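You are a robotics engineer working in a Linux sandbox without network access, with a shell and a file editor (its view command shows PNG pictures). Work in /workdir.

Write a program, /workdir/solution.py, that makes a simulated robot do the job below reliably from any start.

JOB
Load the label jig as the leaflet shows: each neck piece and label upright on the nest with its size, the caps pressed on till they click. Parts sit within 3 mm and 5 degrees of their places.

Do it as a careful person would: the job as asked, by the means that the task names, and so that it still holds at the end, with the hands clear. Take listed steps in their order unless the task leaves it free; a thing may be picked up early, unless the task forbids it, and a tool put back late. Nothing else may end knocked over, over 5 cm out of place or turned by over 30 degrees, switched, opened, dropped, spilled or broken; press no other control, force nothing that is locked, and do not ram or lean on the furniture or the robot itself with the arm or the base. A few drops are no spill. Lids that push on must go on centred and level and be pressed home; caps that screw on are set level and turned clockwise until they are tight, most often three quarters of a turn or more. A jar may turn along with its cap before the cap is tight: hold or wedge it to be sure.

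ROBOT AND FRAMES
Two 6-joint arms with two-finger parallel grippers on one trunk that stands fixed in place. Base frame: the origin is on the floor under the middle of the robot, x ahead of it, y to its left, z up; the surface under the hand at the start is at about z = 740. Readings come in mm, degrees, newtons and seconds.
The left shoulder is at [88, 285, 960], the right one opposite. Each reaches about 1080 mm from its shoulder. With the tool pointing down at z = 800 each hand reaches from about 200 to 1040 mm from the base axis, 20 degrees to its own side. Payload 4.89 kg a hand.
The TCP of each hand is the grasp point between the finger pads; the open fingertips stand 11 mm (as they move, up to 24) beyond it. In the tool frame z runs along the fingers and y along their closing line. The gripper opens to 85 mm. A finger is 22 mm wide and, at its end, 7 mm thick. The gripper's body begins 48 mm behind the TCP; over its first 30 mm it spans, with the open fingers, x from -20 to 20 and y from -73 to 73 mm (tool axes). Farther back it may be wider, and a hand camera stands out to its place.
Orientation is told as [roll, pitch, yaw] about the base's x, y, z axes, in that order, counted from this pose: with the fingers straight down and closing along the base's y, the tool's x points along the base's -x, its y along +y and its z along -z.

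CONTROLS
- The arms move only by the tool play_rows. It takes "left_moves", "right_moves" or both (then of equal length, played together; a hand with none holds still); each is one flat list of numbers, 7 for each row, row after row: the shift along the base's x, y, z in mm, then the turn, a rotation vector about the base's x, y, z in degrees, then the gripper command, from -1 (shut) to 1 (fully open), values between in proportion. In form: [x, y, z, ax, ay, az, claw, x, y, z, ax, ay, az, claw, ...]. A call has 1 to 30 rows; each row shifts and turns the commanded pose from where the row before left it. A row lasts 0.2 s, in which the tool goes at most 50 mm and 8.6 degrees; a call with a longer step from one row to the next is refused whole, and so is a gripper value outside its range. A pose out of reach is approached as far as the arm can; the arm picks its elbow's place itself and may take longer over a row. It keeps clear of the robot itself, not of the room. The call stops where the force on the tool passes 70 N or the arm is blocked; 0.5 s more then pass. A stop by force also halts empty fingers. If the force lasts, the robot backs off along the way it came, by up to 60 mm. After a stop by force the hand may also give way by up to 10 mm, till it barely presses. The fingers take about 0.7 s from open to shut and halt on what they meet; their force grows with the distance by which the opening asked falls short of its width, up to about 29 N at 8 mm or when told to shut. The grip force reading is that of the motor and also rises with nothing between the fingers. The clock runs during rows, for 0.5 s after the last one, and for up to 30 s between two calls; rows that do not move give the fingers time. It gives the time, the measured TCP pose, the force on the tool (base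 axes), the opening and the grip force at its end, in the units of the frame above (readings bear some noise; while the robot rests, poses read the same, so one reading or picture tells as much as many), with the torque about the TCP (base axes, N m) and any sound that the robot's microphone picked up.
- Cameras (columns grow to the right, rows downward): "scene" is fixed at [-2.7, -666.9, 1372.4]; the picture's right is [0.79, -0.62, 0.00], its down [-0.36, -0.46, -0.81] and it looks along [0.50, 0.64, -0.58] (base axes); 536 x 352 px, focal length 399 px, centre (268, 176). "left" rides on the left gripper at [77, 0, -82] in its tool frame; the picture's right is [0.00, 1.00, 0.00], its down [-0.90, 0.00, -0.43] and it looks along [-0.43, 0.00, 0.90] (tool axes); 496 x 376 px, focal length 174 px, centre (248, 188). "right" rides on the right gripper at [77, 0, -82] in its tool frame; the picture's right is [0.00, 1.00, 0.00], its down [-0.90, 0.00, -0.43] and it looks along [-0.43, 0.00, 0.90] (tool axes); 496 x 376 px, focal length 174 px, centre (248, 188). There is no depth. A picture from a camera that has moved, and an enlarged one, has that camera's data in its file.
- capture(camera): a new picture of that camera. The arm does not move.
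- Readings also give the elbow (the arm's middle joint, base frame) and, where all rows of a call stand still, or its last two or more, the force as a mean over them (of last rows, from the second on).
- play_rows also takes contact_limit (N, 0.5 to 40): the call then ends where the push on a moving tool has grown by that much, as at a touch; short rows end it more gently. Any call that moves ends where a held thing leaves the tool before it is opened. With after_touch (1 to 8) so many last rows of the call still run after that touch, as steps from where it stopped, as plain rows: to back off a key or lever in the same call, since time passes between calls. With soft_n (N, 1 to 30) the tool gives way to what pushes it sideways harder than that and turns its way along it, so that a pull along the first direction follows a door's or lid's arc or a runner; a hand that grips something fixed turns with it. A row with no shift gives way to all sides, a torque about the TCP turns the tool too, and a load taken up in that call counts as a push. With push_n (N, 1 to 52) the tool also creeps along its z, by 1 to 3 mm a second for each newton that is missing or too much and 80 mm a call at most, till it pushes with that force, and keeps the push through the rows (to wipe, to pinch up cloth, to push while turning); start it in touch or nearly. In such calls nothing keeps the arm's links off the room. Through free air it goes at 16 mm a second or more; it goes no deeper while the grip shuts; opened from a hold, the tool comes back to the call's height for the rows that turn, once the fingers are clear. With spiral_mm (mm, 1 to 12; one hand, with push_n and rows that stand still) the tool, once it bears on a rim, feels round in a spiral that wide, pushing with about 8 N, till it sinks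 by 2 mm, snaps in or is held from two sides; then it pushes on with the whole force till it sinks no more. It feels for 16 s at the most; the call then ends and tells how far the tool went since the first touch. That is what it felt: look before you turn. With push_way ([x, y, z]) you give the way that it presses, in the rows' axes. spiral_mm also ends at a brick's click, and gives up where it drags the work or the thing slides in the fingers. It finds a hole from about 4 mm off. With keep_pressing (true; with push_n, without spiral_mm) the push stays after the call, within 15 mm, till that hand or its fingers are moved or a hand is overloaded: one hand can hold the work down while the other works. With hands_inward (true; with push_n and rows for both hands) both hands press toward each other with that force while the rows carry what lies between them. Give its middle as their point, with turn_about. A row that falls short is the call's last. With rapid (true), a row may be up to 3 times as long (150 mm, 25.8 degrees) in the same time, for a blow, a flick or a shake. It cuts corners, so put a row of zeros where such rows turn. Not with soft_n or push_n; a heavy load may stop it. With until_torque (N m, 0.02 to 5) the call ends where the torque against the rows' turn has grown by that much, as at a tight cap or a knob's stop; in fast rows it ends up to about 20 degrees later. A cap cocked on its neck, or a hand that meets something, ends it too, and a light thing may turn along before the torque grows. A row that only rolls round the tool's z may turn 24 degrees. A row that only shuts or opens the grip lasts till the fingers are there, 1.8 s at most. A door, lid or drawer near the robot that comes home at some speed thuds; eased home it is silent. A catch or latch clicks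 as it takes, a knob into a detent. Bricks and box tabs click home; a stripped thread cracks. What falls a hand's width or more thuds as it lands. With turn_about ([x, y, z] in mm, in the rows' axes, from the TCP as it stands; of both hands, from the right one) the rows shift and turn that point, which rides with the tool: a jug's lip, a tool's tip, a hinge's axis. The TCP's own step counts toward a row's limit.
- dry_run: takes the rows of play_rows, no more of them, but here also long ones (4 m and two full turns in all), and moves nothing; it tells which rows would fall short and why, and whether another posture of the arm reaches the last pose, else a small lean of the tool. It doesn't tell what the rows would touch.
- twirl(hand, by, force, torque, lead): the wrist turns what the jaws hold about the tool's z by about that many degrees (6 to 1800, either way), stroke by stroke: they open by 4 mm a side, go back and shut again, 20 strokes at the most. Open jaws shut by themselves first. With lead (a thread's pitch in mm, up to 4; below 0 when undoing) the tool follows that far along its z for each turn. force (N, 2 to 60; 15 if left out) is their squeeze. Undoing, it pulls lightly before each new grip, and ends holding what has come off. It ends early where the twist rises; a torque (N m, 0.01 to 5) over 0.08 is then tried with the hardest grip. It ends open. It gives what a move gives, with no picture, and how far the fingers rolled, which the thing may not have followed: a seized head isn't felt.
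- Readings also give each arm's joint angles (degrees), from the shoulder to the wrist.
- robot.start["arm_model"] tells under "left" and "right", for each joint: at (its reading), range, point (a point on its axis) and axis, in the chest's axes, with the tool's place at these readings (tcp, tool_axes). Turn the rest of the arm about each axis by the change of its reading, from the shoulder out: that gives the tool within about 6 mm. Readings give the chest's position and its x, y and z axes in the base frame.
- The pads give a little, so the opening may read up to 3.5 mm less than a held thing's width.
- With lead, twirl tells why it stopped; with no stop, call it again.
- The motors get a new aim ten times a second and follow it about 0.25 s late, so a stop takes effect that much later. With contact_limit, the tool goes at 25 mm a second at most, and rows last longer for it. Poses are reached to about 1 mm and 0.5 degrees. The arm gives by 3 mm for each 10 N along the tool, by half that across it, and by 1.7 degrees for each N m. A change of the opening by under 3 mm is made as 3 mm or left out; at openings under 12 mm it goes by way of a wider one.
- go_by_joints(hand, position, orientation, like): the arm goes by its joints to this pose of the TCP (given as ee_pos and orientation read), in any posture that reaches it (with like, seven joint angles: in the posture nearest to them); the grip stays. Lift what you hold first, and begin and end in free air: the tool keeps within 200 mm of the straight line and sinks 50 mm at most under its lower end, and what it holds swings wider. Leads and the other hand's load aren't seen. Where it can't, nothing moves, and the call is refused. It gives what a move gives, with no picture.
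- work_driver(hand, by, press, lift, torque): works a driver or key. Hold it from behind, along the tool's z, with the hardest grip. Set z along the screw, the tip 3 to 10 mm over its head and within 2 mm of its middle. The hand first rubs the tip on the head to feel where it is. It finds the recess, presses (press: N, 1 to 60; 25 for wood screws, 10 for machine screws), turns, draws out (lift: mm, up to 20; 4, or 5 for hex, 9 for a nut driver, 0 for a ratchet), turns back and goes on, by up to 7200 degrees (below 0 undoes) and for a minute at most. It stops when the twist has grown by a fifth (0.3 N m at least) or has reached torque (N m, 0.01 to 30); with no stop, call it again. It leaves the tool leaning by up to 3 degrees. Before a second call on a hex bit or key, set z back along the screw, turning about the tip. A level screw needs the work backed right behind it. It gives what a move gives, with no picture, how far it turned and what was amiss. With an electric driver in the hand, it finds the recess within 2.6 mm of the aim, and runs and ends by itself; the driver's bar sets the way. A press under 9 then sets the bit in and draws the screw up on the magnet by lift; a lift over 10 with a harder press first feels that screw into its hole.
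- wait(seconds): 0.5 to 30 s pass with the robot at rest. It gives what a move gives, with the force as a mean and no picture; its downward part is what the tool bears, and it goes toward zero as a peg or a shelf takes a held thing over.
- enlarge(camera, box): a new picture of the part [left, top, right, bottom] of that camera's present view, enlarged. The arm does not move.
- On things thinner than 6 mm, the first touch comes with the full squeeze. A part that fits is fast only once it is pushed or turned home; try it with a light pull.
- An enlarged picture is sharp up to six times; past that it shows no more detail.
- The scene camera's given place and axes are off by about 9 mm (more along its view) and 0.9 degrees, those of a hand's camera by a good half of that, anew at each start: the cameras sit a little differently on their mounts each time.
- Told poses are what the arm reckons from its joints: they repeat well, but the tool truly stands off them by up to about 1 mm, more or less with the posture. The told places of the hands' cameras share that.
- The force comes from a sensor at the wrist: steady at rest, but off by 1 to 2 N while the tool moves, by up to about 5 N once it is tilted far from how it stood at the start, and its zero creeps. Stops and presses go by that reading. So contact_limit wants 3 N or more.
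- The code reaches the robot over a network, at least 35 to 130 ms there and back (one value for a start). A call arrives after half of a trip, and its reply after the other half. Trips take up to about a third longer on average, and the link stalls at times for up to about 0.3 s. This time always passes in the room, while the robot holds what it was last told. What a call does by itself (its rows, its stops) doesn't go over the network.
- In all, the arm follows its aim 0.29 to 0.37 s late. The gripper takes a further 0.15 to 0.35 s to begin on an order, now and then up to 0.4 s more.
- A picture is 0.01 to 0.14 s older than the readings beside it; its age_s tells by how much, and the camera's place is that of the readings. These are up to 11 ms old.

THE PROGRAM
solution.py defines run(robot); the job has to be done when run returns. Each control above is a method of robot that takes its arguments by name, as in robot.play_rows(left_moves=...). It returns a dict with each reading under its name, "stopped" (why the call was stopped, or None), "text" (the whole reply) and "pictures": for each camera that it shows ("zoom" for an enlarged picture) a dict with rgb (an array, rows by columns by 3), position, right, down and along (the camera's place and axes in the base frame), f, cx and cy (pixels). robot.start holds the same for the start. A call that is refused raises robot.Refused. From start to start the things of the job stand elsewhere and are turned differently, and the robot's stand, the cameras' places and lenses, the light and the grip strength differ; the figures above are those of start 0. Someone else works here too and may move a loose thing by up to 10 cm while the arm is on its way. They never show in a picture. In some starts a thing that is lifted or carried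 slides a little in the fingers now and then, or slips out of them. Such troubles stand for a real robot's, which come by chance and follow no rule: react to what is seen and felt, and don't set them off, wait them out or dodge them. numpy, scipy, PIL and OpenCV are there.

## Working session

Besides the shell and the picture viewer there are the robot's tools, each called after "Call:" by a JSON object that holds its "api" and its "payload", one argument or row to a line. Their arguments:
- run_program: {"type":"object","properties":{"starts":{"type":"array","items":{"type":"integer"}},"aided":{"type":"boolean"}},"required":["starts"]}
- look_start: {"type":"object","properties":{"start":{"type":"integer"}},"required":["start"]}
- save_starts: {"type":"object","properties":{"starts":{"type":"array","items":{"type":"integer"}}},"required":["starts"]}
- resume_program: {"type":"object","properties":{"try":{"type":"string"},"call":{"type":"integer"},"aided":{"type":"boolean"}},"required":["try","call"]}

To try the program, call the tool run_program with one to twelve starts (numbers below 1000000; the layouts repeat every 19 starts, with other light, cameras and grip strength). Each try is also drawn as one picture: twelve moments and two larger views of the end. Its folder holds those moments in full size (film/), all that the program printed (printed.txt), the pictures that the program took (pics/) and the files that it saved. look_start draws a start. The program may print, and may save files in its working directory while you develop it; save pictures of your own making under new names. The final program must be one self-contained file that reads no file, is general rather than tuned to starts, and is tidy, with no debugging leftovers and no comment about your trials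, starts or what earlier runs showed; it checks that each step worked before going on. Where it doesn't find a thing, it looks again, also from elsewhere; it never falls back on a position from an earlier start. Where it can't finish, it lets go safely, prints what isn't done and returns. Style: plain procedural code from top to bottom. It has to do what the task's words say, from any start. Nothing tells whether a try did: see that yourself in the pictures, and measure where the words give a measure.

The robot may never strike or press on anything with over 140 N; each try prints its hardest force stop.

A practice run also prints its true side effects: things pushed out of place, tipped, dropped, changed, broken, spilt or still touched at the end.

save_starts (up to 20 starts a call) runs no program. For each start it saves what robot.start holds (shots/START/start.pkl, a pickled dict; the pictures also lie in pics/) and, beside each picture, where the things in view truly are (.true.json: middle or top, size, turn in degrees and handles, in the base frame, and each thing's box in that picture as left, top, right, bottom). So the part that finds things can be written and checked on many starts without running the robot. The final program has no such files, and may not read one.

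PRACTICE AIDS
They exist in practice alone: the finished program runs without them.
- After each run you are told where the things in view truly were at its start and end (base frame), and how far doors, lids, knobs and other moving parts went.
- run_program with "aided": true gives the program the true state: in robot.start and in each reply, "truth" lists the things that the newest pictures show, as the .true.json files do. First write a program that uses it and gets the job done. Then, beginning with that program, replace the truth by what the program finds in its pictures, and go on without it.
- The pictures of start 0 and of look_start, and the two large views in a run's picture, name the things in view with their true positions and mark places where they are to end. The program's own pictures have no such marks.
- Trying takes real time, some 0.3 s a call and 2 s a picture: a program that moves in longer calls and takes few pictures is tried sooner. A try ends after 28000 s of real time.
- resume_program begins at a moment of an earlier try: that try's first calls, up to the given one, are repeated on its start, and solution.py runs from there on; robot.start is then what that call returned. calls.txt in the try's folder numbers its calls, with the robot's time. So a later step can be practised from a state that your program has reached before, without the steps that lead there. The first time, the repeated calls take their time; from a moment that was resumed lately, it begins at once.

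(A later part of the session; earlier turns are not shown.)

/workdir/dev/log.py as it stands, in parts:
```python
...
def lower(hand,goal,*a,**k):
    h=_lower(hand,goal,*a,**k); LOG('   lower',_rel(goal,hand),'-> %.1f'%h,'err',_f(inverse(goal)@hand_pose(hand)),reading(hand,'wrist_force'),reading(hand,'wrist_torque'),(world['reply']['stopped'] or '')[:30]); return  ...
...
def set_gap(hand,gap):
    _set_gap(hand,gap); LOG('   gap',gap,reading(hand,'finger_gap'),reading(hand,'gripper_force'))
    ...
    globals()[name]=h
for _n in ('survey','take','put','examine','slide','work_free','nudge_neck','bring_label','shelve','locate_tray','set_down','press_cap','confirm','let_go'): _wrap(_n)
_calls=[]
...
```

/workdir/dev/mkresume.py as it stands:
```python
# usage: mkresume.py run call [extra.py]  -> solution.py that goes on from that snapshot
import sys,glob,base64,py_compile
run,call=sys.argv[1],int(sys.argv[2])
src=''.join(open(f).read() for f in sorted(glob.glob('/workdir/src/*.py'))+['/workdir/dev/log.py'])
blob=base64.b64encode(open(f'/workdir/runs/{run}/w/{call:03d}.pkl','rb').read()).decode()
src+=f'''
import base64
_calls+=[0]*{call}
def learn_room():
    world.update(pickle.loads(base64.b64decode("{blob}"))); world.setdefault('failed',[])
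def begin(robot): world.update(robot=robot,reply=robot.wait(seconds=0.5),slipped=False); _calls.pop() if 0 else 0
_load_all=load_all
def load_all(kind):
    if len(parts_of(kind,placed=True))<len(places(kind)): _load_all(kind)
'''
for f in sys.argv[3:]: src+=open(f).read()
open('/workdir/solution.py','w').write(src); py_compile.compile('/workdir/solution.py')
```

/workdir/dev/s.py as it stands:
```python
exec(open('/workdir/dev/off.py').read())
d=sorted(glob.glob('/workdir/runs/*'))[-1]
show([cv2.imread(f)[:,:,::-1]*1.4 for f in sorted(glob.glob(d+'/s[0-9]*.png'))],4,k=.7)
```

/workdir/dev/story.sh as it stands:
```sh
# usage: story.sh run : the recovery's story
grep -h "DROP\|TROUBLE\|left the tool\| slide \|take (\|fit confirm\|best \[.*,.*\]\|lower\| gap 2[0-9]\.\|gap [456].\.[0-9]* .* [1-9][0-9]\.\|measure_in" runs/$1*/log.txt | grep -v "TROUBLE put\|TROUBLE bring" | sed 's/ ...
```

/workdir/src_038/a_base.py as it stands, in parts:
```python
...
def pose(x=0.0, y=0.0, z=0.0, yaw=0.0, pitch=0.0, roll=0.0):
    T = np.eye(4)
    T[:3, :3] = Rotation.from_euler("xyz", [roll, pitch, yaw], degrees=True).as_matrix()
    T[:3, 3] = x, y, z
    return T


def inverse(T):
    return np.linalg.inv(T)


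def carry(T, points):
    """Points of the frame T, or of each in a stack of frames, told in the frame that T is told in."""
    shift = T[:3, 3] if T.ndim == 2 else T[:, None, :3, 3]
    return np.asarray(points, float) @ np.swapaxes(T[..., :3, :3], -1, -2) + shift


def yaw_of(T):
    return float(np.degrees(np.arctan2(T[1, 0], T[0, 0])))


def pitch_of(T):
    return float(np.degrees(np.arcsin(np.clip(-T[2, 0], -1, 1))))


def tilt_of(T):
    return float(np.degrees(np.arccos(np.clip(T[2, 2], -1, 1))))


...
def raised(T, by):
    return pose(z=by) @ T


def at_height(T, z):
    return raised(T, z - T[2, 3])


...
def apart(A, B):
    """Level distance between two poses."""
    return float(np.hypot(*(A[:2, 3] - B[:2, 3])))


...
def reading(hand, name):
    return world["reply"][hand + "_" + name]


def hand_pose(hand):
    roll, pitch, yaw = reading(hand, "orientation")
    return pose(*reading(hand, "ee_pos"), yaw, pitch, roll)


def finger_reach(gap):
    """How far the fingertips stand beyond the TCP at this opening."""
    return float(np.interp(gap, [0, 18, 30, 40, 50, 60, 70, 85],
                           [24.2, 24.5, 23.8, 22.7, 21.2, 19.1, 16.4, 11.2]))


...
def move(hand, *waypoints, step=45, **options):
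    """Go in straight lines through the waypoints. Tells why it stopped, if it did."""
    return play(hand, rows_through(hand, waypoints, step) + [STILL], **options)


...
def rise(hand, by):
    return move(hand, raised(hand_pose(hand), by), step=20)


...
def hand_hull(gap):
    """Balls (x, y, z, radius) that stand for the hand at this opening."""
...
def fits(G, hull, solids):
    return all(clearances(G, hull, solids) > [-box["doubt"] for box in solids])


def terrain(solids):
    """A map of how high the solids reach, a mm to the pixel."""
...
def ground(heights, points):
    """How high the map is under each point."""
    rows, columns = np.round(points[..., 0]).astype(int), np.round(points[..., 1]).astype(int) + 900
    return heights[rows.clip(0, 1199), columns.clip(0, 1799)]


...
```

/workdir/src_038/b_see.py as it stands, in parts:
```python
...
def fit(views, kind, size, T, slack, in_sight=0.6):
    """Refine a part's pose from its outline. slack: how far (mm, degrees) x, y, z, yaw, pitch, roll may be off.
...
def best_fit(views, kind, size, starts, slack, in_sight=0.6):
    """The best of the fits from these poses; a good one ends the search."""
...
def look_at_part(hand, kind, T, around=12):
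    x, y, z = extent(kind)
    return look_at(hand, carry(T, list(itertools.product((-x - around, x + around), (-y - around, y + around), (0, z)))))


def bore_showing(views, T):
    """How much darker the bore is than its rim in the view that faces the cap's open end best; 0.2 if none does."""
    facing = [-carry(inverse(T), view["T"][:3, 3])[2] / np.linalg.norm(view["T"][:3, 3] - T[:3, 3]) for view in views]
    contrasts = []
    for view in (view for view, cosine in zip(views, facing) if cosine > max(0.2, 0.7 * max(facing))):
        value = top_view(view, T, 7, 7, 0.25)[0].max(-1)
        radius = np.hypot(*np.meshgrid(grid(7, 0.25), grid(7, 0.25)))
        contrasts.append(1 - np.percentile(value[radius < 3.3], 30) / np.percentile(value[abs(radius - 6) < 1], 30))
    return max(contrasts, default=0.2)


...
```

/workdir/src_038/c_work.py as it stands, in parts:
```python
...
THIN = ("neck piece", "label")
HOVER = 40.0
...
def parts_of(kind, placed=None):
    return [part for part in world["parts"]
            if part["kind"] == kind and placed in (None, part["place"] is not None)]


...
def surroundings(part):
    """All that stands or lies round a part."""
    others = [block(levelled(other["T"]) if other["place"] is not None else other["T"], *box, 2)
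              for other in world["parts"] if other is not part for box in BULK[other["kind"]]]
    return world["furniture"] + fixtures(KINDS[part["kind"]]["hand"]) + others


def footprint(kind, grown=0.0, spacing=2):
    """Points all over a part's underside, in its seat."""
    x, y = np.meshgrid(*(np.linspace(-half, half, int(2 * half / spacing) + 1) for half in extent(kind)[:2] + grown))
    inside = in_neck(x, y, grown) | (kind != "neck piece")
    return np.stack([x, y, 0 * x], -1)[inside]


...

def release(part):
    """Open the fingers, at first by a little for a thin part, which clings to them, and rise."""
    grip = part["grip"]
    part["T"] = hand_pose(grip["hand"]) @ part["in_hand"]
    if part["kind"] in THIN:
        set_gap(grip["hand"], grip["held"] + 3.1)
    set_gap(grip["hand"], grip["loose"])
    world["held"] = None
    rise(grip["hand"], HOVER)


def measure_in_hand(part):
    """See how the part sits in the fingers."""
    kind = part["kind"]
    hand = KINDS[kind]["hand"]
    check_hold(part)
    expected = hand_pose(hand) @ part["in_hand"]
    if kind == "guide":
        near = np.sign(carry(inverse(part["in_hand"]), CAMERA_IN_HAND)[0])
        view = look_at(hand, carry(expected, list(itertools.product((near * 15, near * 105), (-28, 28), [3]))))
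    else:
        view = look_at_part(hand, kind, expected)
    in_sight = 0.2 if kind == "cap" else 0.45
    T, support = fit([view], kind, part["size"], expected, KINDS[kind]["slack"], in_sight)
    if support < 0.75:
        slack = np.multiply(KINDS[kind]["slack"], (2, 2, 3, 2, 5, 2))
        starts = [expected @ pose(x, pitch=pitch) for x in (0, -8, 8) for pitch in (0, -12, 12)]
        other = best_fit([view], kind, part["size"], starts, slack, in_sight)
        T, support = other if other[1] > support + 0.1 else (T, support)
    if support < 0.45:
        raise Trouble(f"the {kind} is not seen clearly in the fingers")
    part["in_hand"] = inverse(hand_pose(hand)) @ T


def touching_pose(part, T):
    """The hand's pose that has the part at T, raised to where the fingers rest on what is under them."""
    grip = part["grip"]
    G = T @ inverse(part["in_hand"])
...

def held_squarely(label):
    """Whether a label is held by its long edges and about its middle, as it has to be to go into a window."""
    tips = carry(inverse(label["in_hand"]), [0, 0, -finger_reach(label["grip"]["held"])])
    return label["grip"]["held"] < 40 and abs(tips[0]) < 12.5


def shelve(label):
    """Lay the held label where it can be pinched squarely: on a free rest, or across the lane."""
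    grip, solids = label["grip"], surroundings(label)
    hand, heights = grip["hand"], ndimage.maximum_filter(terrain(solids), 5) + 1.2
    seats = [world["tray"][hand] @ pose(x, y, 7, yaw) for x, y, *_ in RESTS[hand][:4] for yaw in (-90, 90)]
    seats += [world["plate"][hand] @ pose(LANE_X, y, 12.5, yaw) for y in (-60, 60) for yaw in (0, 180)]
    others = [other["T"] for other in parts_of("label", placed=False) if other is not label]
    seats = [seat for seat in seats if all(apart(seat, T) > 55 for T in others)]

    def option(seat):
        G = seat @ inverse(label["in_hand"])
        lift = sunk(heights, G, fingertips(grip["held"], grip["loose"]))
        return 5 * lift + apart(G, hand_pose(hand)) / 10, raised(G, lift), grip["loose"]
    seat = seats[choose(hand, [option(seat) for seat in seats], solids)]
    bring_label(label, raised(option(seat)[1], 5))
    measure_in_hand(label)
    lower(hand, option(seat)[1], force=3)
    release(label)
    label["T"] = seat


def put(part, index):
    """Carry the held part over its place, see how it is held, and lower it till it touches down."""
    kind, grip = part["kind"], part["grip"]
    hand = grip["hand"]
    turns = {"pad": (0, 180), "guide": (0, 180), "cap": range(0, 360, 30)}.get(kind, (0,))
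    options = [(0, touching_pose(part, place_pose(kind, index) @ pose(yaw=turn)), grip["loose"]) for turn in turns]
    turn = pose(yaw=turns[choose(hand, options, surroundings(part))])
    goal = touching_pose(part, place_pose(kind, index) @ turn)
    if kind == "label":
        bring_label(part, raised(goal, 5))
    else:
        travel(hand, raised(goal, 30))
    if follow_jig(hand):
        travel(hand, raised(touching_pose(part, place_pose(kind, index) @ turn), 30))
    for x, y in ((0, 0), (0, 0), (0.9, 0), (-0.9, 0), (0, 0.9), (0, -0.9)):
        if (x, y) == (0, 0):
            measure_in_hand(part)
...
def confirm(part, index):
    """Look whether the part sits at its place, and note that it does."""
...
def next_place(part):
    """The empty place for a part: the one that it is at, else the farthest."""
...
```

```bash
cd /workdir && cat dev/off.py; cat > dev/inhand.py <<'E'
exec(open('/workdir/dev/off.py').read())
import pickle,glob,os,sys
rows=[]
for d in sorted(glob.glob('/workdir/runs/0[23]*')):
    if not os.path.exists(d+'/fits.pkl') or not os.path.isdir(d+'/v'): continue
    F=[]
    with open(d+'/fits.pkl','rb') as f:
        while True:
            try: F.append(pickle.load(f))
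            except Exception: break
    F=[x for x in F if x['kind']=='label']
    for i,x in enumerate(F):
        if x['who']=='measure_in_hand':
            try: v=pickle.load(open(d+'/v/%03d.pkl'%x['views'][0],'rb'))
            except Exception: continue
            H=inverse(v['hand'])@x['T']
            nxt=next((y for y in F[i+1:] if y['who'] in('confirm','measure_in_hand')),None)
            tips=carry(inverse(H),[0,0,-finger_reach(v['gap'])])
            roll=np.degrees(np.arcsin(H[1,2])); pit=np.degrees(np.arcsin(H[0,2]))
            ok=nxt['support'] if nxt and nxt['who']=='confirm' else -1
            rows.append((d.split('/')[-1],x['views'][0],v['gap'],*tips,roll,pit,x['support'],ok))
R=np.array([r[2:] for r in rows]); print(len(R),'roll sd',R[:,4].std(),np.percentile(abs(R[:,4]),[50,90,95]))
for r in rows:
    if abs(r[6])>1.2 or abs(r[7])>2.5 or 0<=r[9]<.5: print(r[0],r[1],'gap %.1f tips %.1f %.1f %.1f roll %.1f pitch %.1f s %.2f conf %.2f'%r[2:])
E
python3 dev/inhand.py
```

```text
import sys,json,glob,pickle
src=''.join(open(f).read() for f in sorted(glob.glob('/workdir/src/*.py')))
exec(compile(src,'src','exec'),globals())
world.update(mount={c:np.zeros(6) for c in ('left','right','scene')},white={c:np.ones(3,np.float32) for c in ('left','right','scene')})
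def loadpic(f):
    d=json.load(open(f[:-4]+'.json')); d['rgb']=cv2.imread(f)[:,:,::-1]; return d
def loadview(f):
    v=pickle.load(open(f,'rb')); v['rgb']=v['rgb'].astype(np.float32)/v.get('white',1); v['free']=v['free'].astype(np.float32); return v
def show(ims,n,out='m1.png',k=1):
    ims=[cv2.resize(np.clip(i,0,255).astype(np.uint8),None,fx=k,fy=k,interpolation=cv2.INTER_AREA) for i in ims]
    ims=[i if i.ndim==3 else np.dstack([i]*3) for i in ims]
    h=max(i.shape[0] for i in ims); w=max(i.shape[1] for i in ims)
    o=np.zeros((h*((len(ims)+n-1)//n),w*n,3),np.uint8)
    for j,i in enumerate(ims): o[h*(j//n):h*(j//n)+i.shape[0],w*(j%n):w*(j%n)+i.shape[1]]=i
    cv2.imwrite(out,o[:,:,::-1])
def fits_of(run):
    out=[]; f=open(f'/workdir/runs/{run}/fits.pkl','rb')
    while True:
        try: out.append(pickle.load(f))
        except EOFError: return out
def V(run,n): return loadview(f'/workdir/runs/{run}/v/{n:03d}.pkl')
def fmt(T): return ' '.join('%.1f'%v for v in [*T[:3,3],yaw_of(T),pitch_of(T),np.degrees(np.arcsin(T[2,1]))])
def draw(v,kind=None,size=None,T=None,text='',gain=1.4):
    im=np.clip(v['rgb']*gain,0,255); im[v['free']<.5]*=[1,.8,1]; im=np.ascontiguousarray(im.astype(np.uint8))
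    if kind:
        for p in project(v,carry(T,outline(kind,size,v,T)[0])): cv2.circle(im,(int(round(p[0]*8)),int(round(p[1]*8))),8,(0,255,255),-1,cv2.LINE_AA,3)
    cv2.putText(im,text,(5,22),0,.7,(255,255,0),2); return im
205 roll sd 0.9284591811129375 [0.3451525  0.94510407 1.16704929]
022_start2 145 gap 28.0 tips 0.0 -0.2 -2.1 roll -0.2 pitch -10.2 s 0.93 conf 1.00
029_start11 318 gap 27.9 tips -0.4 -0.2 -4.6 roll 1.3 pitch -0.6 s 0.83 conf 1.00
030_start27 181 gap 27.9 tips 1.1 0.9 -4.5 roll 1.2 pitch -0.6 s 0.59 conf 1.00
036_start22 231 gap 28.1 tips -24.6 -0.8 -4.1 roll -2.3 pitch -0.8 s 0.98 conf 0.50
036_start27 192 gap 58.1 tips 0.5 -1.8 -2.5 roll -0.3 pitch -18.7 s 1.00 conf 1.00
036_start27 255 gap 57.5 tips 0.4 -0.5 -4.2 roll 0.3 pitch -9.5 s 1.00 conf 1.00
036_start34 221 gap 28.0 tips -9.3 1.0 -1.0 roll -0.1 pitch -20.1 s 1.00 conf 1.00
037_start3 273 gap 57.1 tips 0.5 8.7 -2.7 roll -0.4 pitch -9.3 s 1.00 conf -1.00
037_start5 188 gap 28.1 tips 1.8 -0.4 -2.5 roll -0.0 pitch -9.9 s 0.90 conf 1.00
038_start21 146 gap 28.1 tips 1.1 1.0 -3.5 roll 0.4 pitch -10.5 s 0.93 conf 1.00
038_start24 193 gap 57.0 tips -0.5 -6.6 -1.2 roll 0.0 pitch -19.0 s 1.00 conf -1.00
038_start35 147 gap 58.1 tips 0.5 -1.4 3.2 roll 0.6 pitch -45.4 s 0.50 conf -1.00
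038_start36 190 gap 27.9 tips -0.3 0.5 -3.7 roll 1.7 pitch -0.1 s 0.83 conf 1.00
038_start36 210 gap 27.5 tips -2.4 0.7 -3.9 roll -4.9 pitch 9.4 s 0.83 conf 0.50
039_start22 8 gap 28.1 tips -0.4 -0.1 -4.3 roll 4.8 pitch -0.5 s 0.80 conf -1.00
039_start22 14 gap 28.1 tips -0.3 -0.3 -4.7 roll 2.2 pitch -0.1 s 0.85 conf -1.00
039_start22 32 gap 27.8 tips -0.6 -0.9 -4.3 roll -6.4 pitch -0.3 s 0.86 conf -1.00
039_start22 50 gap 28.1 tips -0.3 0.0 -4.6 roll 5.2 pitch -0.1 s 0.83 conf -1.00
```

```bash
cd /workdir && sh dev/story.sh 038_start36 | tail -42; grep -n "load_one label" runs/038_start36/log.txt; tail -5 runs/038_start36/calls.txt
```

```text
 691.2    gap 26.0 25.8 0.1
 697.5    lower -39.0 -124.0 53.7 0.0 -0.0 0.0 -> 0.6 
 702.8    fit confirm [182] cap None | -38.5 -123.8 11.7 0.0 0.1 -0.0 | s 1.00
 704.9    fit confirm [184] cap None | 51.1 124.4 11.4 -0.0 -0.2 0.1 | s 1.00
 704.9    fit confirm [185] cap None | 51.1 -124.9 11.7 0.0 -0.1 -0.0 | s 1.00
 704.9    fit confirm [186] cap None | -39.3 124.3 11.7 0.0 0.0 0.1 | s 1.00
 704.9    fit confirm [187] cap None | -39.3 -124.9 11.9 -0.0 -0.0 0.0 | s 1.00
 704.9 take ('label', 'XL') call 738
 713.2    lower 9.6 -196.5 22.6 90.0 -0.0 0.0 -> 0.5 
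 714.9    gap 25.0 27.9 19.1
 721.0    fit measure_in_hand [190] label XL | -40.1 -60.0 20.7 -91.6 -0.0 1.3 | s 0.83
 723.2    lower -37.8 -59.7 37.1 91.6 0.1 1.7 -> -1.2 
 726.9    fit confirm [191] label XL | -39.8 -60.9 9.1 -88.4 -0.2 0.1 | s 1.00
 726.9 take ('label', 'S') call 755
 733.0    lower -60.5 -196.6 22.6 90.0 -0.0 0.0 -> -0.2 
 734.5    gap 25.0 27.9 18.4
 741.1    fit measure_in_hand [194] label S | 50.6 59.8 21.2 -90.2 -0.5 -0.4 | s 0.93
 743.2    lower 52.2 59.5 36.5 90.0 -0.1 -0.0 -> -0.7 
 747.5    fit confirm [195] label S | 50.7 60.1 9.4 -89.6 -0.0 0.0 | s 1.00
 747.5 take ('label', 'M') call 772
 754.0    lower 79.6 -196.7 22.6 90.0 -0.0 0.0 -> -0.3 
 755.7    gap 25.0 27.9 19.1
 761.8    fit measure_in_hand [198] label M | 50.5 -60.7 21.4 -90.3 -0.4 -0.2 | s 0.93
 763.9    lower 52.1 -59.6 36.5 90.1 0.1 -0.2 -> -0.7 
 767.6    fit confirm [199] label M | 51.4 -59.4 9.2 -89.9 -0.2 0.1 | s 1.00
 767.6 take ('label', 'L') call 789
 774.2    lower -130.4 -196.5 22.6 90.0 -0.0 0.0 -> 0.4 
 776.0    gap 25.0 27.9 18.6
 779.2    play {'rapid': True} stopped in row 7 (right hand): the held thing left the tool; the commanded pose is now the measured one [] [500.7, -239.6, 794.2] [-0.4, -0
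 796.0    best [205, 206, 207] label L | -30.2 -191.1 -0.2 -151.1 -6.6 -3.4 | s 0.98
 796.0 take ('label', 'L') call 826
 803.8    lower -27.8 -189.3 19.9 28.9 0.0 0.0 -> -0.6 
 807.0    gap 25.0 27.9 18.0
 813.2    fit measure_in_hand [210] label L | -39.5 61.9 23.5 -91.6 -3.2 -1.4 | s 0.83
 815.6    lower -40.3 58.4 39.6 92.2 -9.4 -4.9 -> -1.2 
 820.2    fit confirm [211] label L | -34.7 55.5 9.5 -89.9 0.1 0.1 | s 0.50
 820.2 TROUBLE confirm the label does not sit true
 833.5    best [214, 215, 216] label L | -34.7 54.2 11.9 -90.0 -0.2 -0.4 | s 0.50
 833.5    best [214, 215, 216] label L | -34.7 54.2 12.0 -89.9 -0.1 -0.5 | s 0.50
 833.5    best [214, 215, 216] label L | -34.7 54.2 11.9 -90.0 -0.3 -0.3 | s 0.50
 872.7 TROUBLE survey no loose label was found
 909.3 TROUBLE survey no loose label was found
354: 704.9 == load_one label call 738
367: 726.9 == load_one label call 755
380: 747.5 == load_one label call 772
393: 767.6 == load_one label call 789
407: 786.8 == load_one label call 809
429: 827.8 == load_one label call 853
437: 841.9 == load_one label call 874
443: 881.1 == load_one label call 923
960 911.0 s play_rows
961 911.1 s dry_run
962 912.2 s play_rows
963 912.3 s dry_run
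964 916.2 s play_rows
```

```bash
cd /workdir && sed -n 840,856p runs/038_start36/calls.txt; sed -n 418,429p runs/038_start36/log.txt | cut -c1-200; for r in 040 041; do echo == $r; cat runs/${r}_start22/printed.txt | cut -c1-200 | head -12; done
```

```text
840 815.6 s play_rows
841 817.1 s play_rows
842 818.9 s play_rows
843 820.2 s play_rows
844 820.3 s enlarge
845 821.4 s play_rows
846 821.5 s dry_run
847 821.6 s dry_run
848 824.9 s play_rows
849 825.0 s enlarge
850 825.2 s dry_run
851 825.3 s dry_run
852 827.8 s play_rows
853 827.9 s enlarge
854 828.0 s dry_run
855 828.1 s dry_run
856 829.5 s play_rows
 808.1 bring_label ('label', 'L') call 835
 813.2    fit measure_in_hand [210] label L | -39.5 61.9 23.5 -91.6 -3.2 -1.4 | d -1.4 -0.4 0.1 -1.6 -3.1 -1.4 | s 0.83
 815.6    lower -40.3 58.4 39.6 92.2 -9.4 -4.9 -> -1.2 err -0.6 -0.2 -1.1 -0.1 -0.1 0.1 [0.2, 0.3, 2.5] [-0.08, 0.07, -0.01] stopped in row 7 (right hand):
 817.1    gap 31.200000000000003 31.6 0.0
 818.9    gap 34.0 34.3 0.0
 820.2 confirm ('label', 'L') 2 call 843
 820.2    fit confirm [211] label L | -34.7 55.5 9.5 -89.9 0.1 0.1 | d 4.5 4.3 -0.0 0.1 0.1 0.1 | s 0.50
 820.2 TROUBLE confirm the label does not sit true
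 820.2 let_go right call 844
 821.4 locate_tray right call 845
 824.9    fit locate_tray [212] tray None | -36.3 -295.5 -4.0 0.0 0.0 -0.0 | d 2.8 0.1 0.0 -0.0 0.0 0.0 | s 0.86
 827.8 == load_one label call 853
== 040
31.2 30.7 [405.9, 84.1, 788.8] [0.4, 0.4, 0.3] None
34 34.0 [406.0, 84.1, 788.8] [0.6, 0.5, 0.3] None
34 34.0 [405.8, 84.1, 793.0] [0.8, 0.6, -0.2] None
34 34.0 [405.7, 84.1, 804.0] [0.5, 0.6, -0.9] None
34 34.0 [405.9, 84.2, 828.5] [0.3, 0.0, -0.5] None
60 59.9 [405.9, 84.1, 828.5] [0.2, -0.2, -0.4] None
85 84.7 [405.9, 84.1, 828.5] [0.2, -0.4, -0.4] None
== 041
31.2 30.7 [405.9, 84.1, 788.8] [0.4, 0.4, 0.3] None
34 34.0 [405.9, 84.1, 788.8] [0.8, 0.4, 0.1] None
34 34.0 [405.7, 84.1, 793.2] [0.4, 0.5, -0.6] None
34 34.0 [405.9, 84.3, 803.6] [0.5, 0.1, -0.7] None
34 34.0 [405.9, 84.3, 828.2] [0.1, 0.5, -0.4] None
60 59.9 [405.8, 84.3, 828.3] [-0.1, 0.6, -0.8] None
85 84.7 [405.8, 84.3, 828.3] [-0.2, 0.4, -0.4] None
```

```bash
cd /workdir && cat > solution.py <<'E'
import numpy as np, cv2
def run(robot):
    def pic(n):
        p=robot.enlarge(camera='right',box=[158.,185.,338.,321.])['pictures']['zoom']; cv2.imwrite('s%d.png'%n,np.asarray(p['rgb'])[:,:,::-1])
    def go(rows,gap):
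        r=robot.play_rows(right_moves=[float(v) for row in rows for v in (*row,gap/42.5-1)]); print(gap,r['right_finger_gap'],r['right_ee_pos'],r['right_wrist_force'],r['stopped'])
    S=[0]*6
    pic(0); go([S,S],31.2); pic(1); go([S,S],34); pic(2); go([S]*15,34); pic(3)
    go([[0,0,4,0,0,0],S],34); pic(4); go([[0,0,10,0,0,0],S],34); pic(5); go([[0,0,20,0,0,0],S],34); pic(6); go([S,S],60); pic(7)
E
```

```text
(no output)
```

Call:
{"api": "resume_program", "payload": {
  "try": "038_start36",
  "call": 840
}}

```text
start 36: the program ran to its end; ended at 829 s after 15 calls; force stops 0; side effects: lj label l is still touched; picture: runs/043_start36/film.png
truly, at the start (base frame, mm): label jig plate middle [495.0, -50.0, 757.0], turned -90.0 degrees; silicone pad middle [418.0, 314.0, 752.0], turned -90.0 degrees; small neck piece middle [585.0, 177.0, 756.0], turned -90.0 degrees; small neck label middle [435.0, -247.0, 755.0], turned -90.0 degrees; silicone pad middle [418.0, 176.0, 752.0], turned -90.0 degrees; medium neck piece middle [502.0, 177.0, 756.0], turned -90.0 degrees; medium neck label middle [575.0, -247.0, 755.0], turned -90.0 degrees; silicone pad middle [313.0, 298.0, 752.0], turned -54.0 degrees; large neck piece middle [585.0, 313.0, 756.0], turned -90.0 degrees; large neck label middle [365.0, -247.0, 755.0], turned -90.0 degrees; silicone pad middle [314.0, 159.0, 752.0], turned -78.0 degrees; extra large neck piece middle [502.0, 313.0, 756.0], turned -90.0 degrees; extra large neck label middle [505.0, -247.0, 755.0], turned -90.0 degrees; window guide middle [460.0, -375.0, 765.0], turned 0.0 degrees; window guide middle [460.0, -450.0, 765.0], turned 0.0 degrees; clamp cap middle [595.0, -308.0, 756.0], turned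 -139.0 degrees
truly, at the end (base frame, mm): label jig plate middle [495.0, -50.0, 757.0], turned -90.0 degrees; silicone pad middle [547.0, 10.0, 756.0], turned -90.0 degrees; small neck piece middle [547.0, 9.0, 761.0], turned -90.0 degrees; small neck label middle [546.0, 10.0, 762.0], turned -90.0 degrees; silicone pad middle [547.0, -110.0, 756.0], turned -89.0 degrees; medium neck piece middle [546.0, -110.0, 761.0], turned -89.0 degrees; medium neck label middle [547.0, -110.0, 762.0], turned -90.0 degrees; silicone pad middle [457.0, 10.0, 756.0], turned -90.0 degrees; large neck piece middle [458.0, 10.0, 761.0], turned -90.0 degrees; large neck label middle [427.0, 7.0, 796.0], turned -89.0 degrees; silicone pad middle [457.0, -110.0, 756.0], turned -90.0 degrees; extra large neck piece middle [457.0, -110.0, 761.0], turned -90.0 degrees; extra large neck label middle [456.0, -111.0, 762.0], turned -88.0 degrees; window guide middle [547.0, -51.0, 772.0], turned 90.0 degrees; window guide middle [455.0, -50.0, 772.0], turned -90.0 degrees; clamp cap middle [456.0, 74.0, 773.0], turned -139.0 degrees
31.2 31.6 [454.8, 7.5, 791.3] [0.3, 0.2, 1.7] None
34 34.3 [454.8, 7.5, 791.3] [0.5, 0.2, 1.6] None
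34 34.3 [454.8, 7.5, 791.3] [0.2, 0.3, 1.7] None
34 34.7 [454.6, 7.9, 795.2] [0.4, 0.1, 1.7] None
34 34.7 [454.7, 7.6, 805.1] [0.3, -0.4, 2.0] None
34 34.3 [454.5, 7.6, 825.5] [0.3, -0.8, 1.7] None
60 60.5 [454.5, 7.5, 825.3] [0.0, -1.0, 1.8] None
```

```bash
cd /workdir && python3 dev/s.py
```

```text
(no output)
```

View /workdir/m1.png

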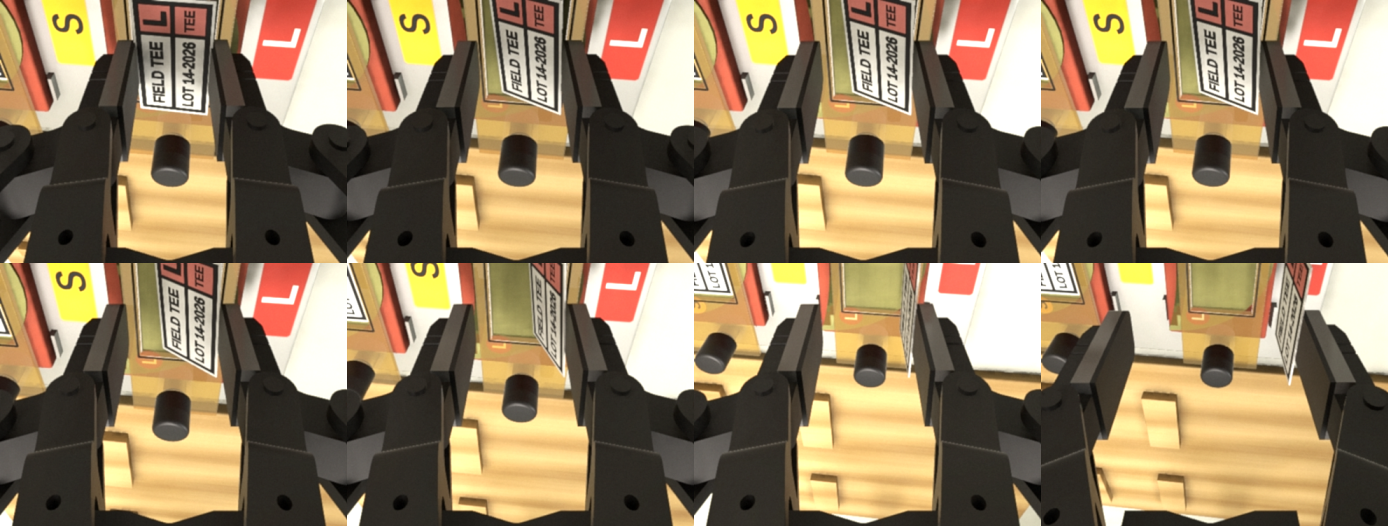

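```bash
cd /workdir && python3 - <<'E'
import re
p='src/c_work.py'; s=open(p).read()
old=s[s.index('def release(part):'):s.index('def measure_in_hand(part):')]
new='''def release(part):
    """Open the fingers, at first by a little for a thin part, which clings to them, and rise."""
    grip = part["grip"]
    part["T"] = hand_pose(grip["hand"]) @ part["in_hand"]
    if part["kind"] in THIN:
        set_gap(grip["hand"], grip["held"] + 3.1)
    set_gap(grip["hand"], grip["loose"])
    world["held"] = None
    if part["kind"] == "label":
        shed(part)
    rise(grip["hand"], HOVER)


def shed(label):
    """Rise a little from a label that has been let go. If an edge comes up with one finger, strip it off with the other."""
    grip, T = label["grip"], label["T"]
    hand, down = grip["hand"], hand_pose(grip["hand"])
    seat = at_height(T, ground(terrain(surroundings(label)), carry(T, footprint("label", -5))).max())
    lift = seat[2, 3] + 10 - carry(down, hand_hull(grip["loose"])[:, :3])[:, 2].min()
    move(hand, raised(down, lift))
    view, G = look_at_part(hand, "label", seat, 20), hand_pose(hand)
    swing = np.degrees(np.arcsin(np.clip((T[2, 3] + lift - seat[2, 3]) / grip["held"], 0, 1)))
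    guesses = {0: seat}
    for side in (-1, 1):
        hinge = pose(*raised(T, lift)[:3, 3], yaw_of(G)) @ pose(y=side * grip["held"] / 2)
        opened = pose(y=side * (grip["loose"] - grip["held"]) / 2, roll=side * swing)
        guesses[side] = hinge @ opened @ inverse(hinge) @ raised(T, lift)
    fitted = {side: fit([view], "label", label["size"], T, (4, 4, 2, 4, 3, 6)) for side, T in guesses.items()}
    side = max(fitted, key=lambda side: fitted[side][1] * (side == 0 or tilt_of(fitted[side][0]) > swing / 2))
    if side:
        aside = G @ pose(y=side * (grip["held"] - 4) / 2)
        move(hand, aside)
        set_gap(hand, 4)
        lower(hand, raised(aside, -8), force=3)


'''
s=s.replace(old,new)
old=s[s.index('def held_squarely(label):'):s.index('def shelve(label):')]
new='''def held_squarely(label):
    """Whether a label is held by its long edges, evenly and about its middle, as it has to be to go into a window."""
    tips = carry(inverse(label["in_hand"]), [0, 0, -finger_reach(label["grip"]["held"])])
    askew = label.get("examined") and abs(label["in_hand"][1, 2]) > np.radians(1.5)
    return label["grip"]["held"] < 40 and abs(tips[0]) < 12.5 and not askew


'''
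s=s.replace(old,new)
open(p,'w').write(s)
p='src/b_see.py'; s=open(p).read()
s=s.replace('''        contrasts.append(1 - np.percentile(value[radius < 3.3], 30) / np.percentile(value[abs(radius - 6) < 1], 30))
''','''        bore, rim = (np.percentile(value[ring], 30) + 1 for ring in (radius < 3.3, abs(radius - 6) < 1))
        contrasts.append(1 - bore / rim)
''')
open(p,'w').write(s)
E
sed -i "s/'shelve','locate_tray'/'shelve','shed','locate_tray'/" dev/log.py
python3 dev/mkresume.py 038_start36 809
```

```text
(no output)
```

Call:
{"api": "resume_program", "payload": {
  "try": "038_start36",
  "call": 809
}}

```text
start 36: the program ran to its end; ended at 875 s after 95 calls; force stops 0; side effects: none; picture: runs/044_start36/film.png
truly, at the start (base frame, mm): label jig plate middle [495.0, -50.0, 757.0], turned -90.0 degrees; silicone pad middle [418.0, 314.0, 752.0], turned -90.0 degrees; small neck piece middle [585.0, 177.0, 756.0], turned -90.0 degrees; small neck label middle [435.0, -247.0, 755.0], turned -90.0 degrees; silicone pad middle [418.0, 176.0, 752.0], turned -90.0 degrees; medium neck piece middle [502.0, 177.0, 756.0], turned -90.0 degrees; medium neck label middle [575.0, -247.0, 755.0], turned -90.0 degrees; silicone pad middle [313.0, 298.0, 752.0], turned -54.0 degrees; large neck piece middle [585.0, 313.0, 756.0], turned -90.0 degrees; large neck label middle [365.0, -247.0, 755.0], turned -90.0 degrees; silicone pad middle [314.0, 159.0, 752.0], turned -78.0 degrees; extra large neck piece middle [502.0, 313.0, 756.0], turned -90.0 degrees; extra large neck label middle [505.0, -247.0, 755.0], turned -90.0 degrees; window guide middle [460.0, -375.0, 765.0], turned 0.0 degrees; window guide middle [460.0, -450.0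, 765.0], turned 0.0 degrees; clamp cap middle [595.0, -308.0, 756.0], turned -139.0 degrees
truly, at the end (base frame, mm): label jig plate middle [495.0, -50.0, 757.0], turned -90.0 degrees; silicone pad middle [547.0, 10.0, 756.0], turned -90.0 degrees; small neck piece middle [547.0, 9.0, 761.0], turned -90.0 degrees; small neck label middle [546.0, 10.0, 762.0], turned -90.0 degrees; silicone pad middle [547.0, -110.0, 756.0], turned -89.0 degrees; medium neck piece middle [546.0, -110.0, 761.0], turned -89.0 degrees; medium neck label middle [547.0, -110.0, 762.0], turned -90.0 degrees; silicone pad middle [457.0, 10.0, 756.0], turned -90.0 degrees; large neck piece middle [458.0, 10.0, 761.0], turned -90.0 degrees; large neck label middle [456.0, 10.0, 762.0], turned -90.0 degrees; silicone pad middle [457.0, -110.0, 756.0], turned -90.0 degrees; extra large neck piece middle [457.0, -110.0, 761.0], turned -90.0 degrees; extra large neck label middle [456.0, -111.0, 762.0], turned -88.0 degrees; window guide middle [547.0, -51.0, 772.0], turned 90.0 degrees; window guide middle [457.0, -50.0, 772.0], turned -90.0 degrees; clamp cap middle [456.0, 74.0, 773.0], turned -139.0 degrees
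Trying again: the fingers met something beside the label.
The jig is loaded.
```

```bash
cd /workdir && cut -c1-150 runs/044_start36/log.txt | sed 's/err .*//' | head -60
```

```text
 789.2 == load_one label call 812
 789.2 survey label call 812
 791.3    best [2] label None | -30.6 -191.6 1.7 28.7 0.4 -0.1 | d -0.7 0.2 -0.0 -1.2 0.4 -0.1 | s 0.99
 791.3    fit recognise [2] label L | -30.7 -191.6 0.1 -151.2 -3.0 1.7 | d 0.0 -0.1 -1.6 0.1 -2.6 1.6 | s 0.99
 791.3 take ('label', 'L') call 817
 795.2    fit look_again [3] label L | -30.2 -190.8 -0.6 -151.1 -6.3 -3.0 | d -1.0 -0.5 -3.5 0.2 -3.3 -4.7 | s 1.00
 798.7    lower -25.2 -189.3 18.6 28.9 6.3 3.0 -> 2.1 
 798.7 TROUBLE take the fingers met something beside the label
 798.7 let_go right call 822
 800.2 locate_tray right call 823
 802.4    fit locate_tray [4] tray None | -35.8 -295.5 -4.0 0.1 0.0 -0.0 | d 3.3 0.1 0.0 -0.0 0.0 -0.0 | s 0.88
 805.3 == load_one label call 831
 805.3 examine ('label', 'L') call 831
 812.0    best [6, 7, 8] label L | -30.0 -191.3 -0.4 -151.0 -6.5 -3.2 | d 0.1 0.5 0.1 0.0 -0.3 -0.1 | s 0.98
 812.0 take ('label', 'L') call 843
 815.3    fit look_again [9] label L | -30.2 -190.8 -0.4 -151.0 -6.5 -3.2 | d -0.1 -0.5 0.0 -0.0 0.0 -0.0 | s 1.00
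 820.0    lower -27.6 -189.4 20.0 29.0 -0.0 -0.0 -> -1.6 
 823.6    gap 25.0 27.9 19.0
 824.8 shelve ('label', 'L') call 851
 824.8 bring_label ('label', 'L') call 852
 827.3    fit measure_in_hand [10] label L | -61.8 -194.5 9.6 -91.9 1.1 -1.5 | d -2.8 -0.4 -0.5 -1.9 1.0 -1.7 | s 0.59
 827.3    best [10] label L | -61.4 -195.0 10.1 -92.9 1.3 -6.1 | d -2.4 -0.0 0.0 -2.9 1.1 -6.3 | s 0.75
 829.5    lower -64.1 -199.7 25.6 93.7 -5.1 -9.7 -> 0.2 
 830.8    gap 31.200000000000003 30.9 0.1
 831.9    gap 34.0 34.0 0.1
 831.9 shed ('label', 'L') call 858
 833.0    fit shed [11] label L | -61.9 -198.7 2.3 -88.4 -0.1 0.1 | d 1.5 -1.6 -0.7 1.6 -0.2 0.3 | s 1.00
 833.0    fit shed [11] label L | -53.3 -193.8 13.3 -88.2 1.5 41.6 | d -3.1 0.8 0.3 1.3 -0.2 -0.4 | s 0.56
 833.0    fit shed [11] label L | -66.8 -195.4 12.4 -91.2 -2.7 -43.0 | d -2.2 0.0 0.1 -1.8 1.1 -0.8 | s 0.31
 834.6 == load_one label call 861
 834.6 examine ('label', 'L') call 861
 842.2    best [12, 13, 14] label L | -61.0 -198.9 2.8 -88.3 -0.2 -0.4 | d 1.4 -0.1 -0.2 1.6 -0.2 -0.4 | s 1.00
 842.2 take ('label', 'L') call 873
 846.8    fit look_again [15] label L | -60.9 -198.7 3.0 -88.3 -0.2 -0.4 | d -0.1 0.1 -0.0 0.0 0.0 0.0 | s 0.99
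 850.2    lower -60.9 -198.7 22.6 -88.3 -0.0 0.0 -> 0.3 
 851.9    gap 25.0 27.9 18.9
 853.0 put ('label', 'L') 2 call 880
 853.0 bring_label ('label', 'L') call 881
 858.5    fit measure_in_hand [17] label L | -39.6 59.0 22.8 -89.5 -0.0 -0.1 | d 0.7 -0.2 -0.2 0.4 0.3 -0.2 | s 0.80
 860.7    lower -38.9 60.5 36.7 -90.5 0.2 0.8 -> -0.8 
 862.2    gap 31.200000000000003 30.9 0.0
 863.3    gap 34.0 34.0 0.1
 863.3 shed ('label', 'L') call 888
 864.5    fit shed [18] label L | -39.0 59.7 9.0 -90.1 0.1 -0.1 | d -0.0 -0.2 0.8 -0.1 0.1 -0.0 | s 1.00
 864.5    fit shed [18] label L | -44.8 62.0 14.3 -93.5 0.2 -30.4 | d -2.3 -0.1 -1.7 -3.0 1.8 1.6 | s 0.55
 864.5    fit shed [18] label L | -33.0 62.1 14.9 -90.1 1.8 27.4 | d -2.5 0.2 -1.0 -1.2 1.7 -4.5 | s 0.49
 866.0 confirm ('label', 'L') 2 call 891
 866.0    fit confirm [19] label L | -39.1 59.9 9.3 -90.1 0.2 -0.1 | d 0.1 -0.1 -0.2 -0.1 0.2 -0.1 | s 1.00
 869.6 confirm ('label', 'S') 0 call 896
 869.6    fit confirm [21] label S | 51.1 59.9 9.5 -89.6 0.1 -0.2 | d 0.1 0.1 -0.0 0.4 0.1 -0.2 | s 1.00
 869.6 confirm ('label', 'XL') 3 call 897
 869.6    fit confirm [22] label XL | -39.3 -61.3 9.5 -88.4 0.0 0.0 | d 1.3 -0.3 -0.0 1.6 0.0 0.0 | s 1.00
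 869.6 confirm ('label', 'M') 1 call 898
 869.6    fit confirm [23] label M | 51.8 -59.8 9.5 -89.9 -0.2 -0.2 | d -0.2 0.8 0.0 0.1 -0.2 -0.2 | s 1.00
 869.6 confirm ('label', 'L') 2 call 899
 869.6    fit confirm [24] label L | -39.2 60.0 9.3 -90.1 -0.1 0.1 | d -0.0 -0.2 -0.2 -0.1 -0.1 0.1 | s 1.00
 874.5 end {'right': (array([ 2. ,  2.8, -0.9, -0.5, -0.6,  0.3]), '494.6 -50.1 752.9 0.0 -0.0 0.0'), 'left': (array([ 1.2, -4.6,  3.2, -0.2,  0. ,  0
```

```bash
cd /workdir && ls runs/036_start22/w | tail -8 | tr '\n' ' '; cat > dev/t_shed.py <<'E'

def load_all(kind):
    if kind!='label': return
    p=min((p for p in parts_of('label') if 'grip' in p),key=lambda p:apart(p['T'],hand_pose('right')))
    world['gap']['right']=25; world['held']=p
    release(p); confirm(p,next_place(p))
    for n in parts_of('neck piece'): pass
def park(hand): pass
E
python3 dev/mkresume.py 038_start36 853 dev/t_shed.py
```

```text
675.pkl 699.pkl 734.pkl 774.pkl 798.pkl 828.pkl 864.pkl 877.pkl 
```

Call:
{"api": "resume_program", "payload": {
  "try": "038_start36",
  "call": 840
}}

```text
start 36: the program ran to its end; ended at 827 s after 10 calls; force stops 0; side effects: lj label l is still touched; picture: runs/045_start36/film.png
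truly, at the start (base frame, mm): label jig plate middle [495.0, -50.0, 757.0], turned -90.0 degrees; silicone pad middle [418.0, 314.0, 752.0], turned -90.0 degrees; small neck piece middle [585.0, 177.0, 756.0], turned -90.0 degrees; small neck label middle [435.0, -247.0, 755.0], turned -90.0 degrees; silicone pad middle [418.0, 176.0, 752.0], turned -90.0 degrees; medium neck piece middle [502.0, 177.0, 756.0], turned -90.0 degrees; medium neck label middle [575.0, -247.0, 755.0], turned -90.0 degrees; silicone pad middle [313.0, 298.0, 752.0], turned -54.0 degrees; large neck piece middle [585.0, 313.0, 756.0], turned -90.0 degrees; large neck label middle [365.0, -247.0, 755.0], turned -90.0 degrees; silicone pad middle [314.0, 159.0, 752.0], turned -78.0 degrees; extra large neck piece middle [502.0, 313.0, 756.0], turned -90.0 degrees; extra large neck label middle [505.0, -247.0, 755.0], turned -90.0 degrees; window guide middle [460.0, -375.0, 765.0], turned 0.0 degrees; window guide middle [460.0, -450.0, 765.0], turned 0.0 degrees; clamp cap middle [595.0, -308.0, 756.0], turned -139.0 degrees
truly, at the end (base frame, mm): label jig plate middle [495.0, -50.0, 757.0], turned -90.0 degrees; silicone pad middle [547.0, 10.0, 756.0], turned -90.0 degrees; small neck piece middle [547.0, 9.0, 761.0], turned -90.0 degrees; small neck label middle [546.0, 10.0, 762.0], turned -90.0 degrees; silicone pad middle [547.0, -110.0, 756.0], turned -89.0 degrees; medium neck piece middle [546.0, -110.0, 761.0], turned -89.0 degrees; medium neck label middle [547.0, -110.0, 762.0], turned -90.0 degrees; silicone pad middle [457.0, 10.0, 756.0], turned -90.0 degrees; large neck piece middle [440.0, 8.0, 761.0], turned -87.0 degrees; large neck label middle [446.0,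 8.0, 807.0], turned -89.0 degrees; silicone pad middle [457.0, -110.0, 756.0], turned -90.0 degrees; extra large neck piece middle [457.0, -110.0, 761.0], turned -90.0 degrees; extra large neck label middle [456.0, -111.0, 762.0], turned -88.0 degrees; window guide middle [547.0, -51.0, 772.0], turned 90.0 degrees; window guide middle [456.0, -50.0, 772.0], turned -90.0 degrees; clamp cap middle [456.0, 74.0, 773.0], turned -139.0 degrees
Stopped: the label does not sit true.
Not done: labels.
```

```bash
cd /workdir && cut -c1-190 runs/045_start36/log.txt | head -20
```

```text
 818.2    gap 31.200000000000003 31.6 0.2
 820.0    gap 34.0 34.3 0.1
 820.0 shed ('label', 'L') call 856
 821.1    fit shed [1] label L | -34.0 63.8 7.8 -89.3 3.2 -4.1 | d -4.5 4.5 -0.4 0.8 3.1 -4.1 | s 0.58
 821.1    fit shed [1] label L | -34.7 58.5 14.8 -88.9 1.9 39.6 | d 1.0 -2.8 -0.2 0.2 0.8 2.2 | s 0.55
 821.1    fit shed [1] label L | -45.2 59.2 17.2 -85.8 -0.1 -37.3 | d -0.2 -1.0 -0.2 3.8 -1.5 0.3 | s 0.97
 824.0    gap 4 4.4 30.2
 825.1    lower -51.7 57.6 35.4 92.1 -9.5 -4.8 -> 14.0 err 2.8 -3.4 13.5 0.4 0.2 -0.8 [2.6, 0.0, 6.6] [-0.13, -0.13, 0.08] stopped in row 2 (right hand):
 826.4 confirm ('label', 'L') 2 call 862
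 826.4    fit confirm [2] label L | -34.3 55.8 9.4 -89.9 -0.3 0.1 | d 4.2 4.7 -0.1 0.1 -0.3 0.1 | s 0.53
 826.4 TROUBLE confirm the label does not sit true
 826.4 end {'right': (array([ 2. ,  2.8, -0.9, -0.5, -0.6,  0.3]), '494.6 -50.1 752.9 0.0 -0.0 0.0'), 'left': (array([ 1.2, -4.6,  3.2, -0.2,  0. ,  0.6]), '495.4 -50.4 751.6 -0.0 0.0 0.0')}
```

```bash
cd /workdir && python3 - <<'E'
p='src/c_work.py'; s=open(p).read()
old=s[s.index('def release(part):'):s.index('def measure_in_hand(part):')]
new='''def open_fingers(part):
    """Let a part go, at first by a little if it is thin and may follow a finger."""
    grip = part["grip"]
    part["T"] = hand_pose(grip["hand"]) @ part["in_hand"]
    if part["kind"] in THIN:
        set_gap(grip["hand"], grip["held"] + 3.1)
    set_gap(grip["hand"], grip["loose"])
    world["held"] = None


def release(part):
    open_fingers(part)
    rise(part["grip"]["hand"], HOVER)


'''
s=s.replace(old,new)
s=s.replace('''    lower(hand, option(seat)[1], force=3)
    release(label)
    label["T"] = seat
''','''    lower(hand, option(seat)[1], force=3)
    open_fingers(label)
    label["T"] = seat
    shed(label)
    rise(hand, HOVER)


def shed(label):
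    """Lift the fingertips just over a shelved label. If an edge comes up with one, strip it off with the other."""
    hand, seat = label["grip"]["hand"], label["T"]
    G = pose(*reading(hand, "ee_pos"), yaw_of(hand_pose(hand)), pitch_of(hand_pose(hand)))
    G = raised(G, seat[2, 3] + 1.6 - carry(G, hand_hull(4)[:, :3])[:, 2].min())
    move(hand, G, step=10)
    across, view = pose(*seat[:3, 3], yaw_of(G)), look_at_part(hand, "label", seat)
    starts = [across @ pose(0, 3 * side, 2 * abs(side), roll=12 * side) @ inverse(across) @ seat for side in (0, -1, 1)]
    T, _ = best_fit([view], "label", label["size"], starts, (4, 4, 3, 4, 8, 8))
    lean = -T[:3, 2] @ G[:3, 1]
    if abs(lean) > 0.08:
        move(hand, G @ pose(y=np.sign(lean) * (label["grip"]["held"] - 4) / 2), step=10)
        set_gap(hand, 4)
''')
open(p,'w').write(s)
E
cat > dev/t_shed.py <<'E'

_la2=load_all
def load_all(kind):
    if kind!='label': return
    p=min((p for p in parts_of('label') if 'grip' in p),key=lambda p:apart(p['T'],hand_pose('right')))
    world['gap']['right']=25; world['held']=p; p['place']=None
    rise('right',10); shelve(p); p['examined']=True
    _load_all(kind)
E
python3 dev/mkresume.py 038_start36 853 dev/t_shed.py
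```

```text
(no output)
```

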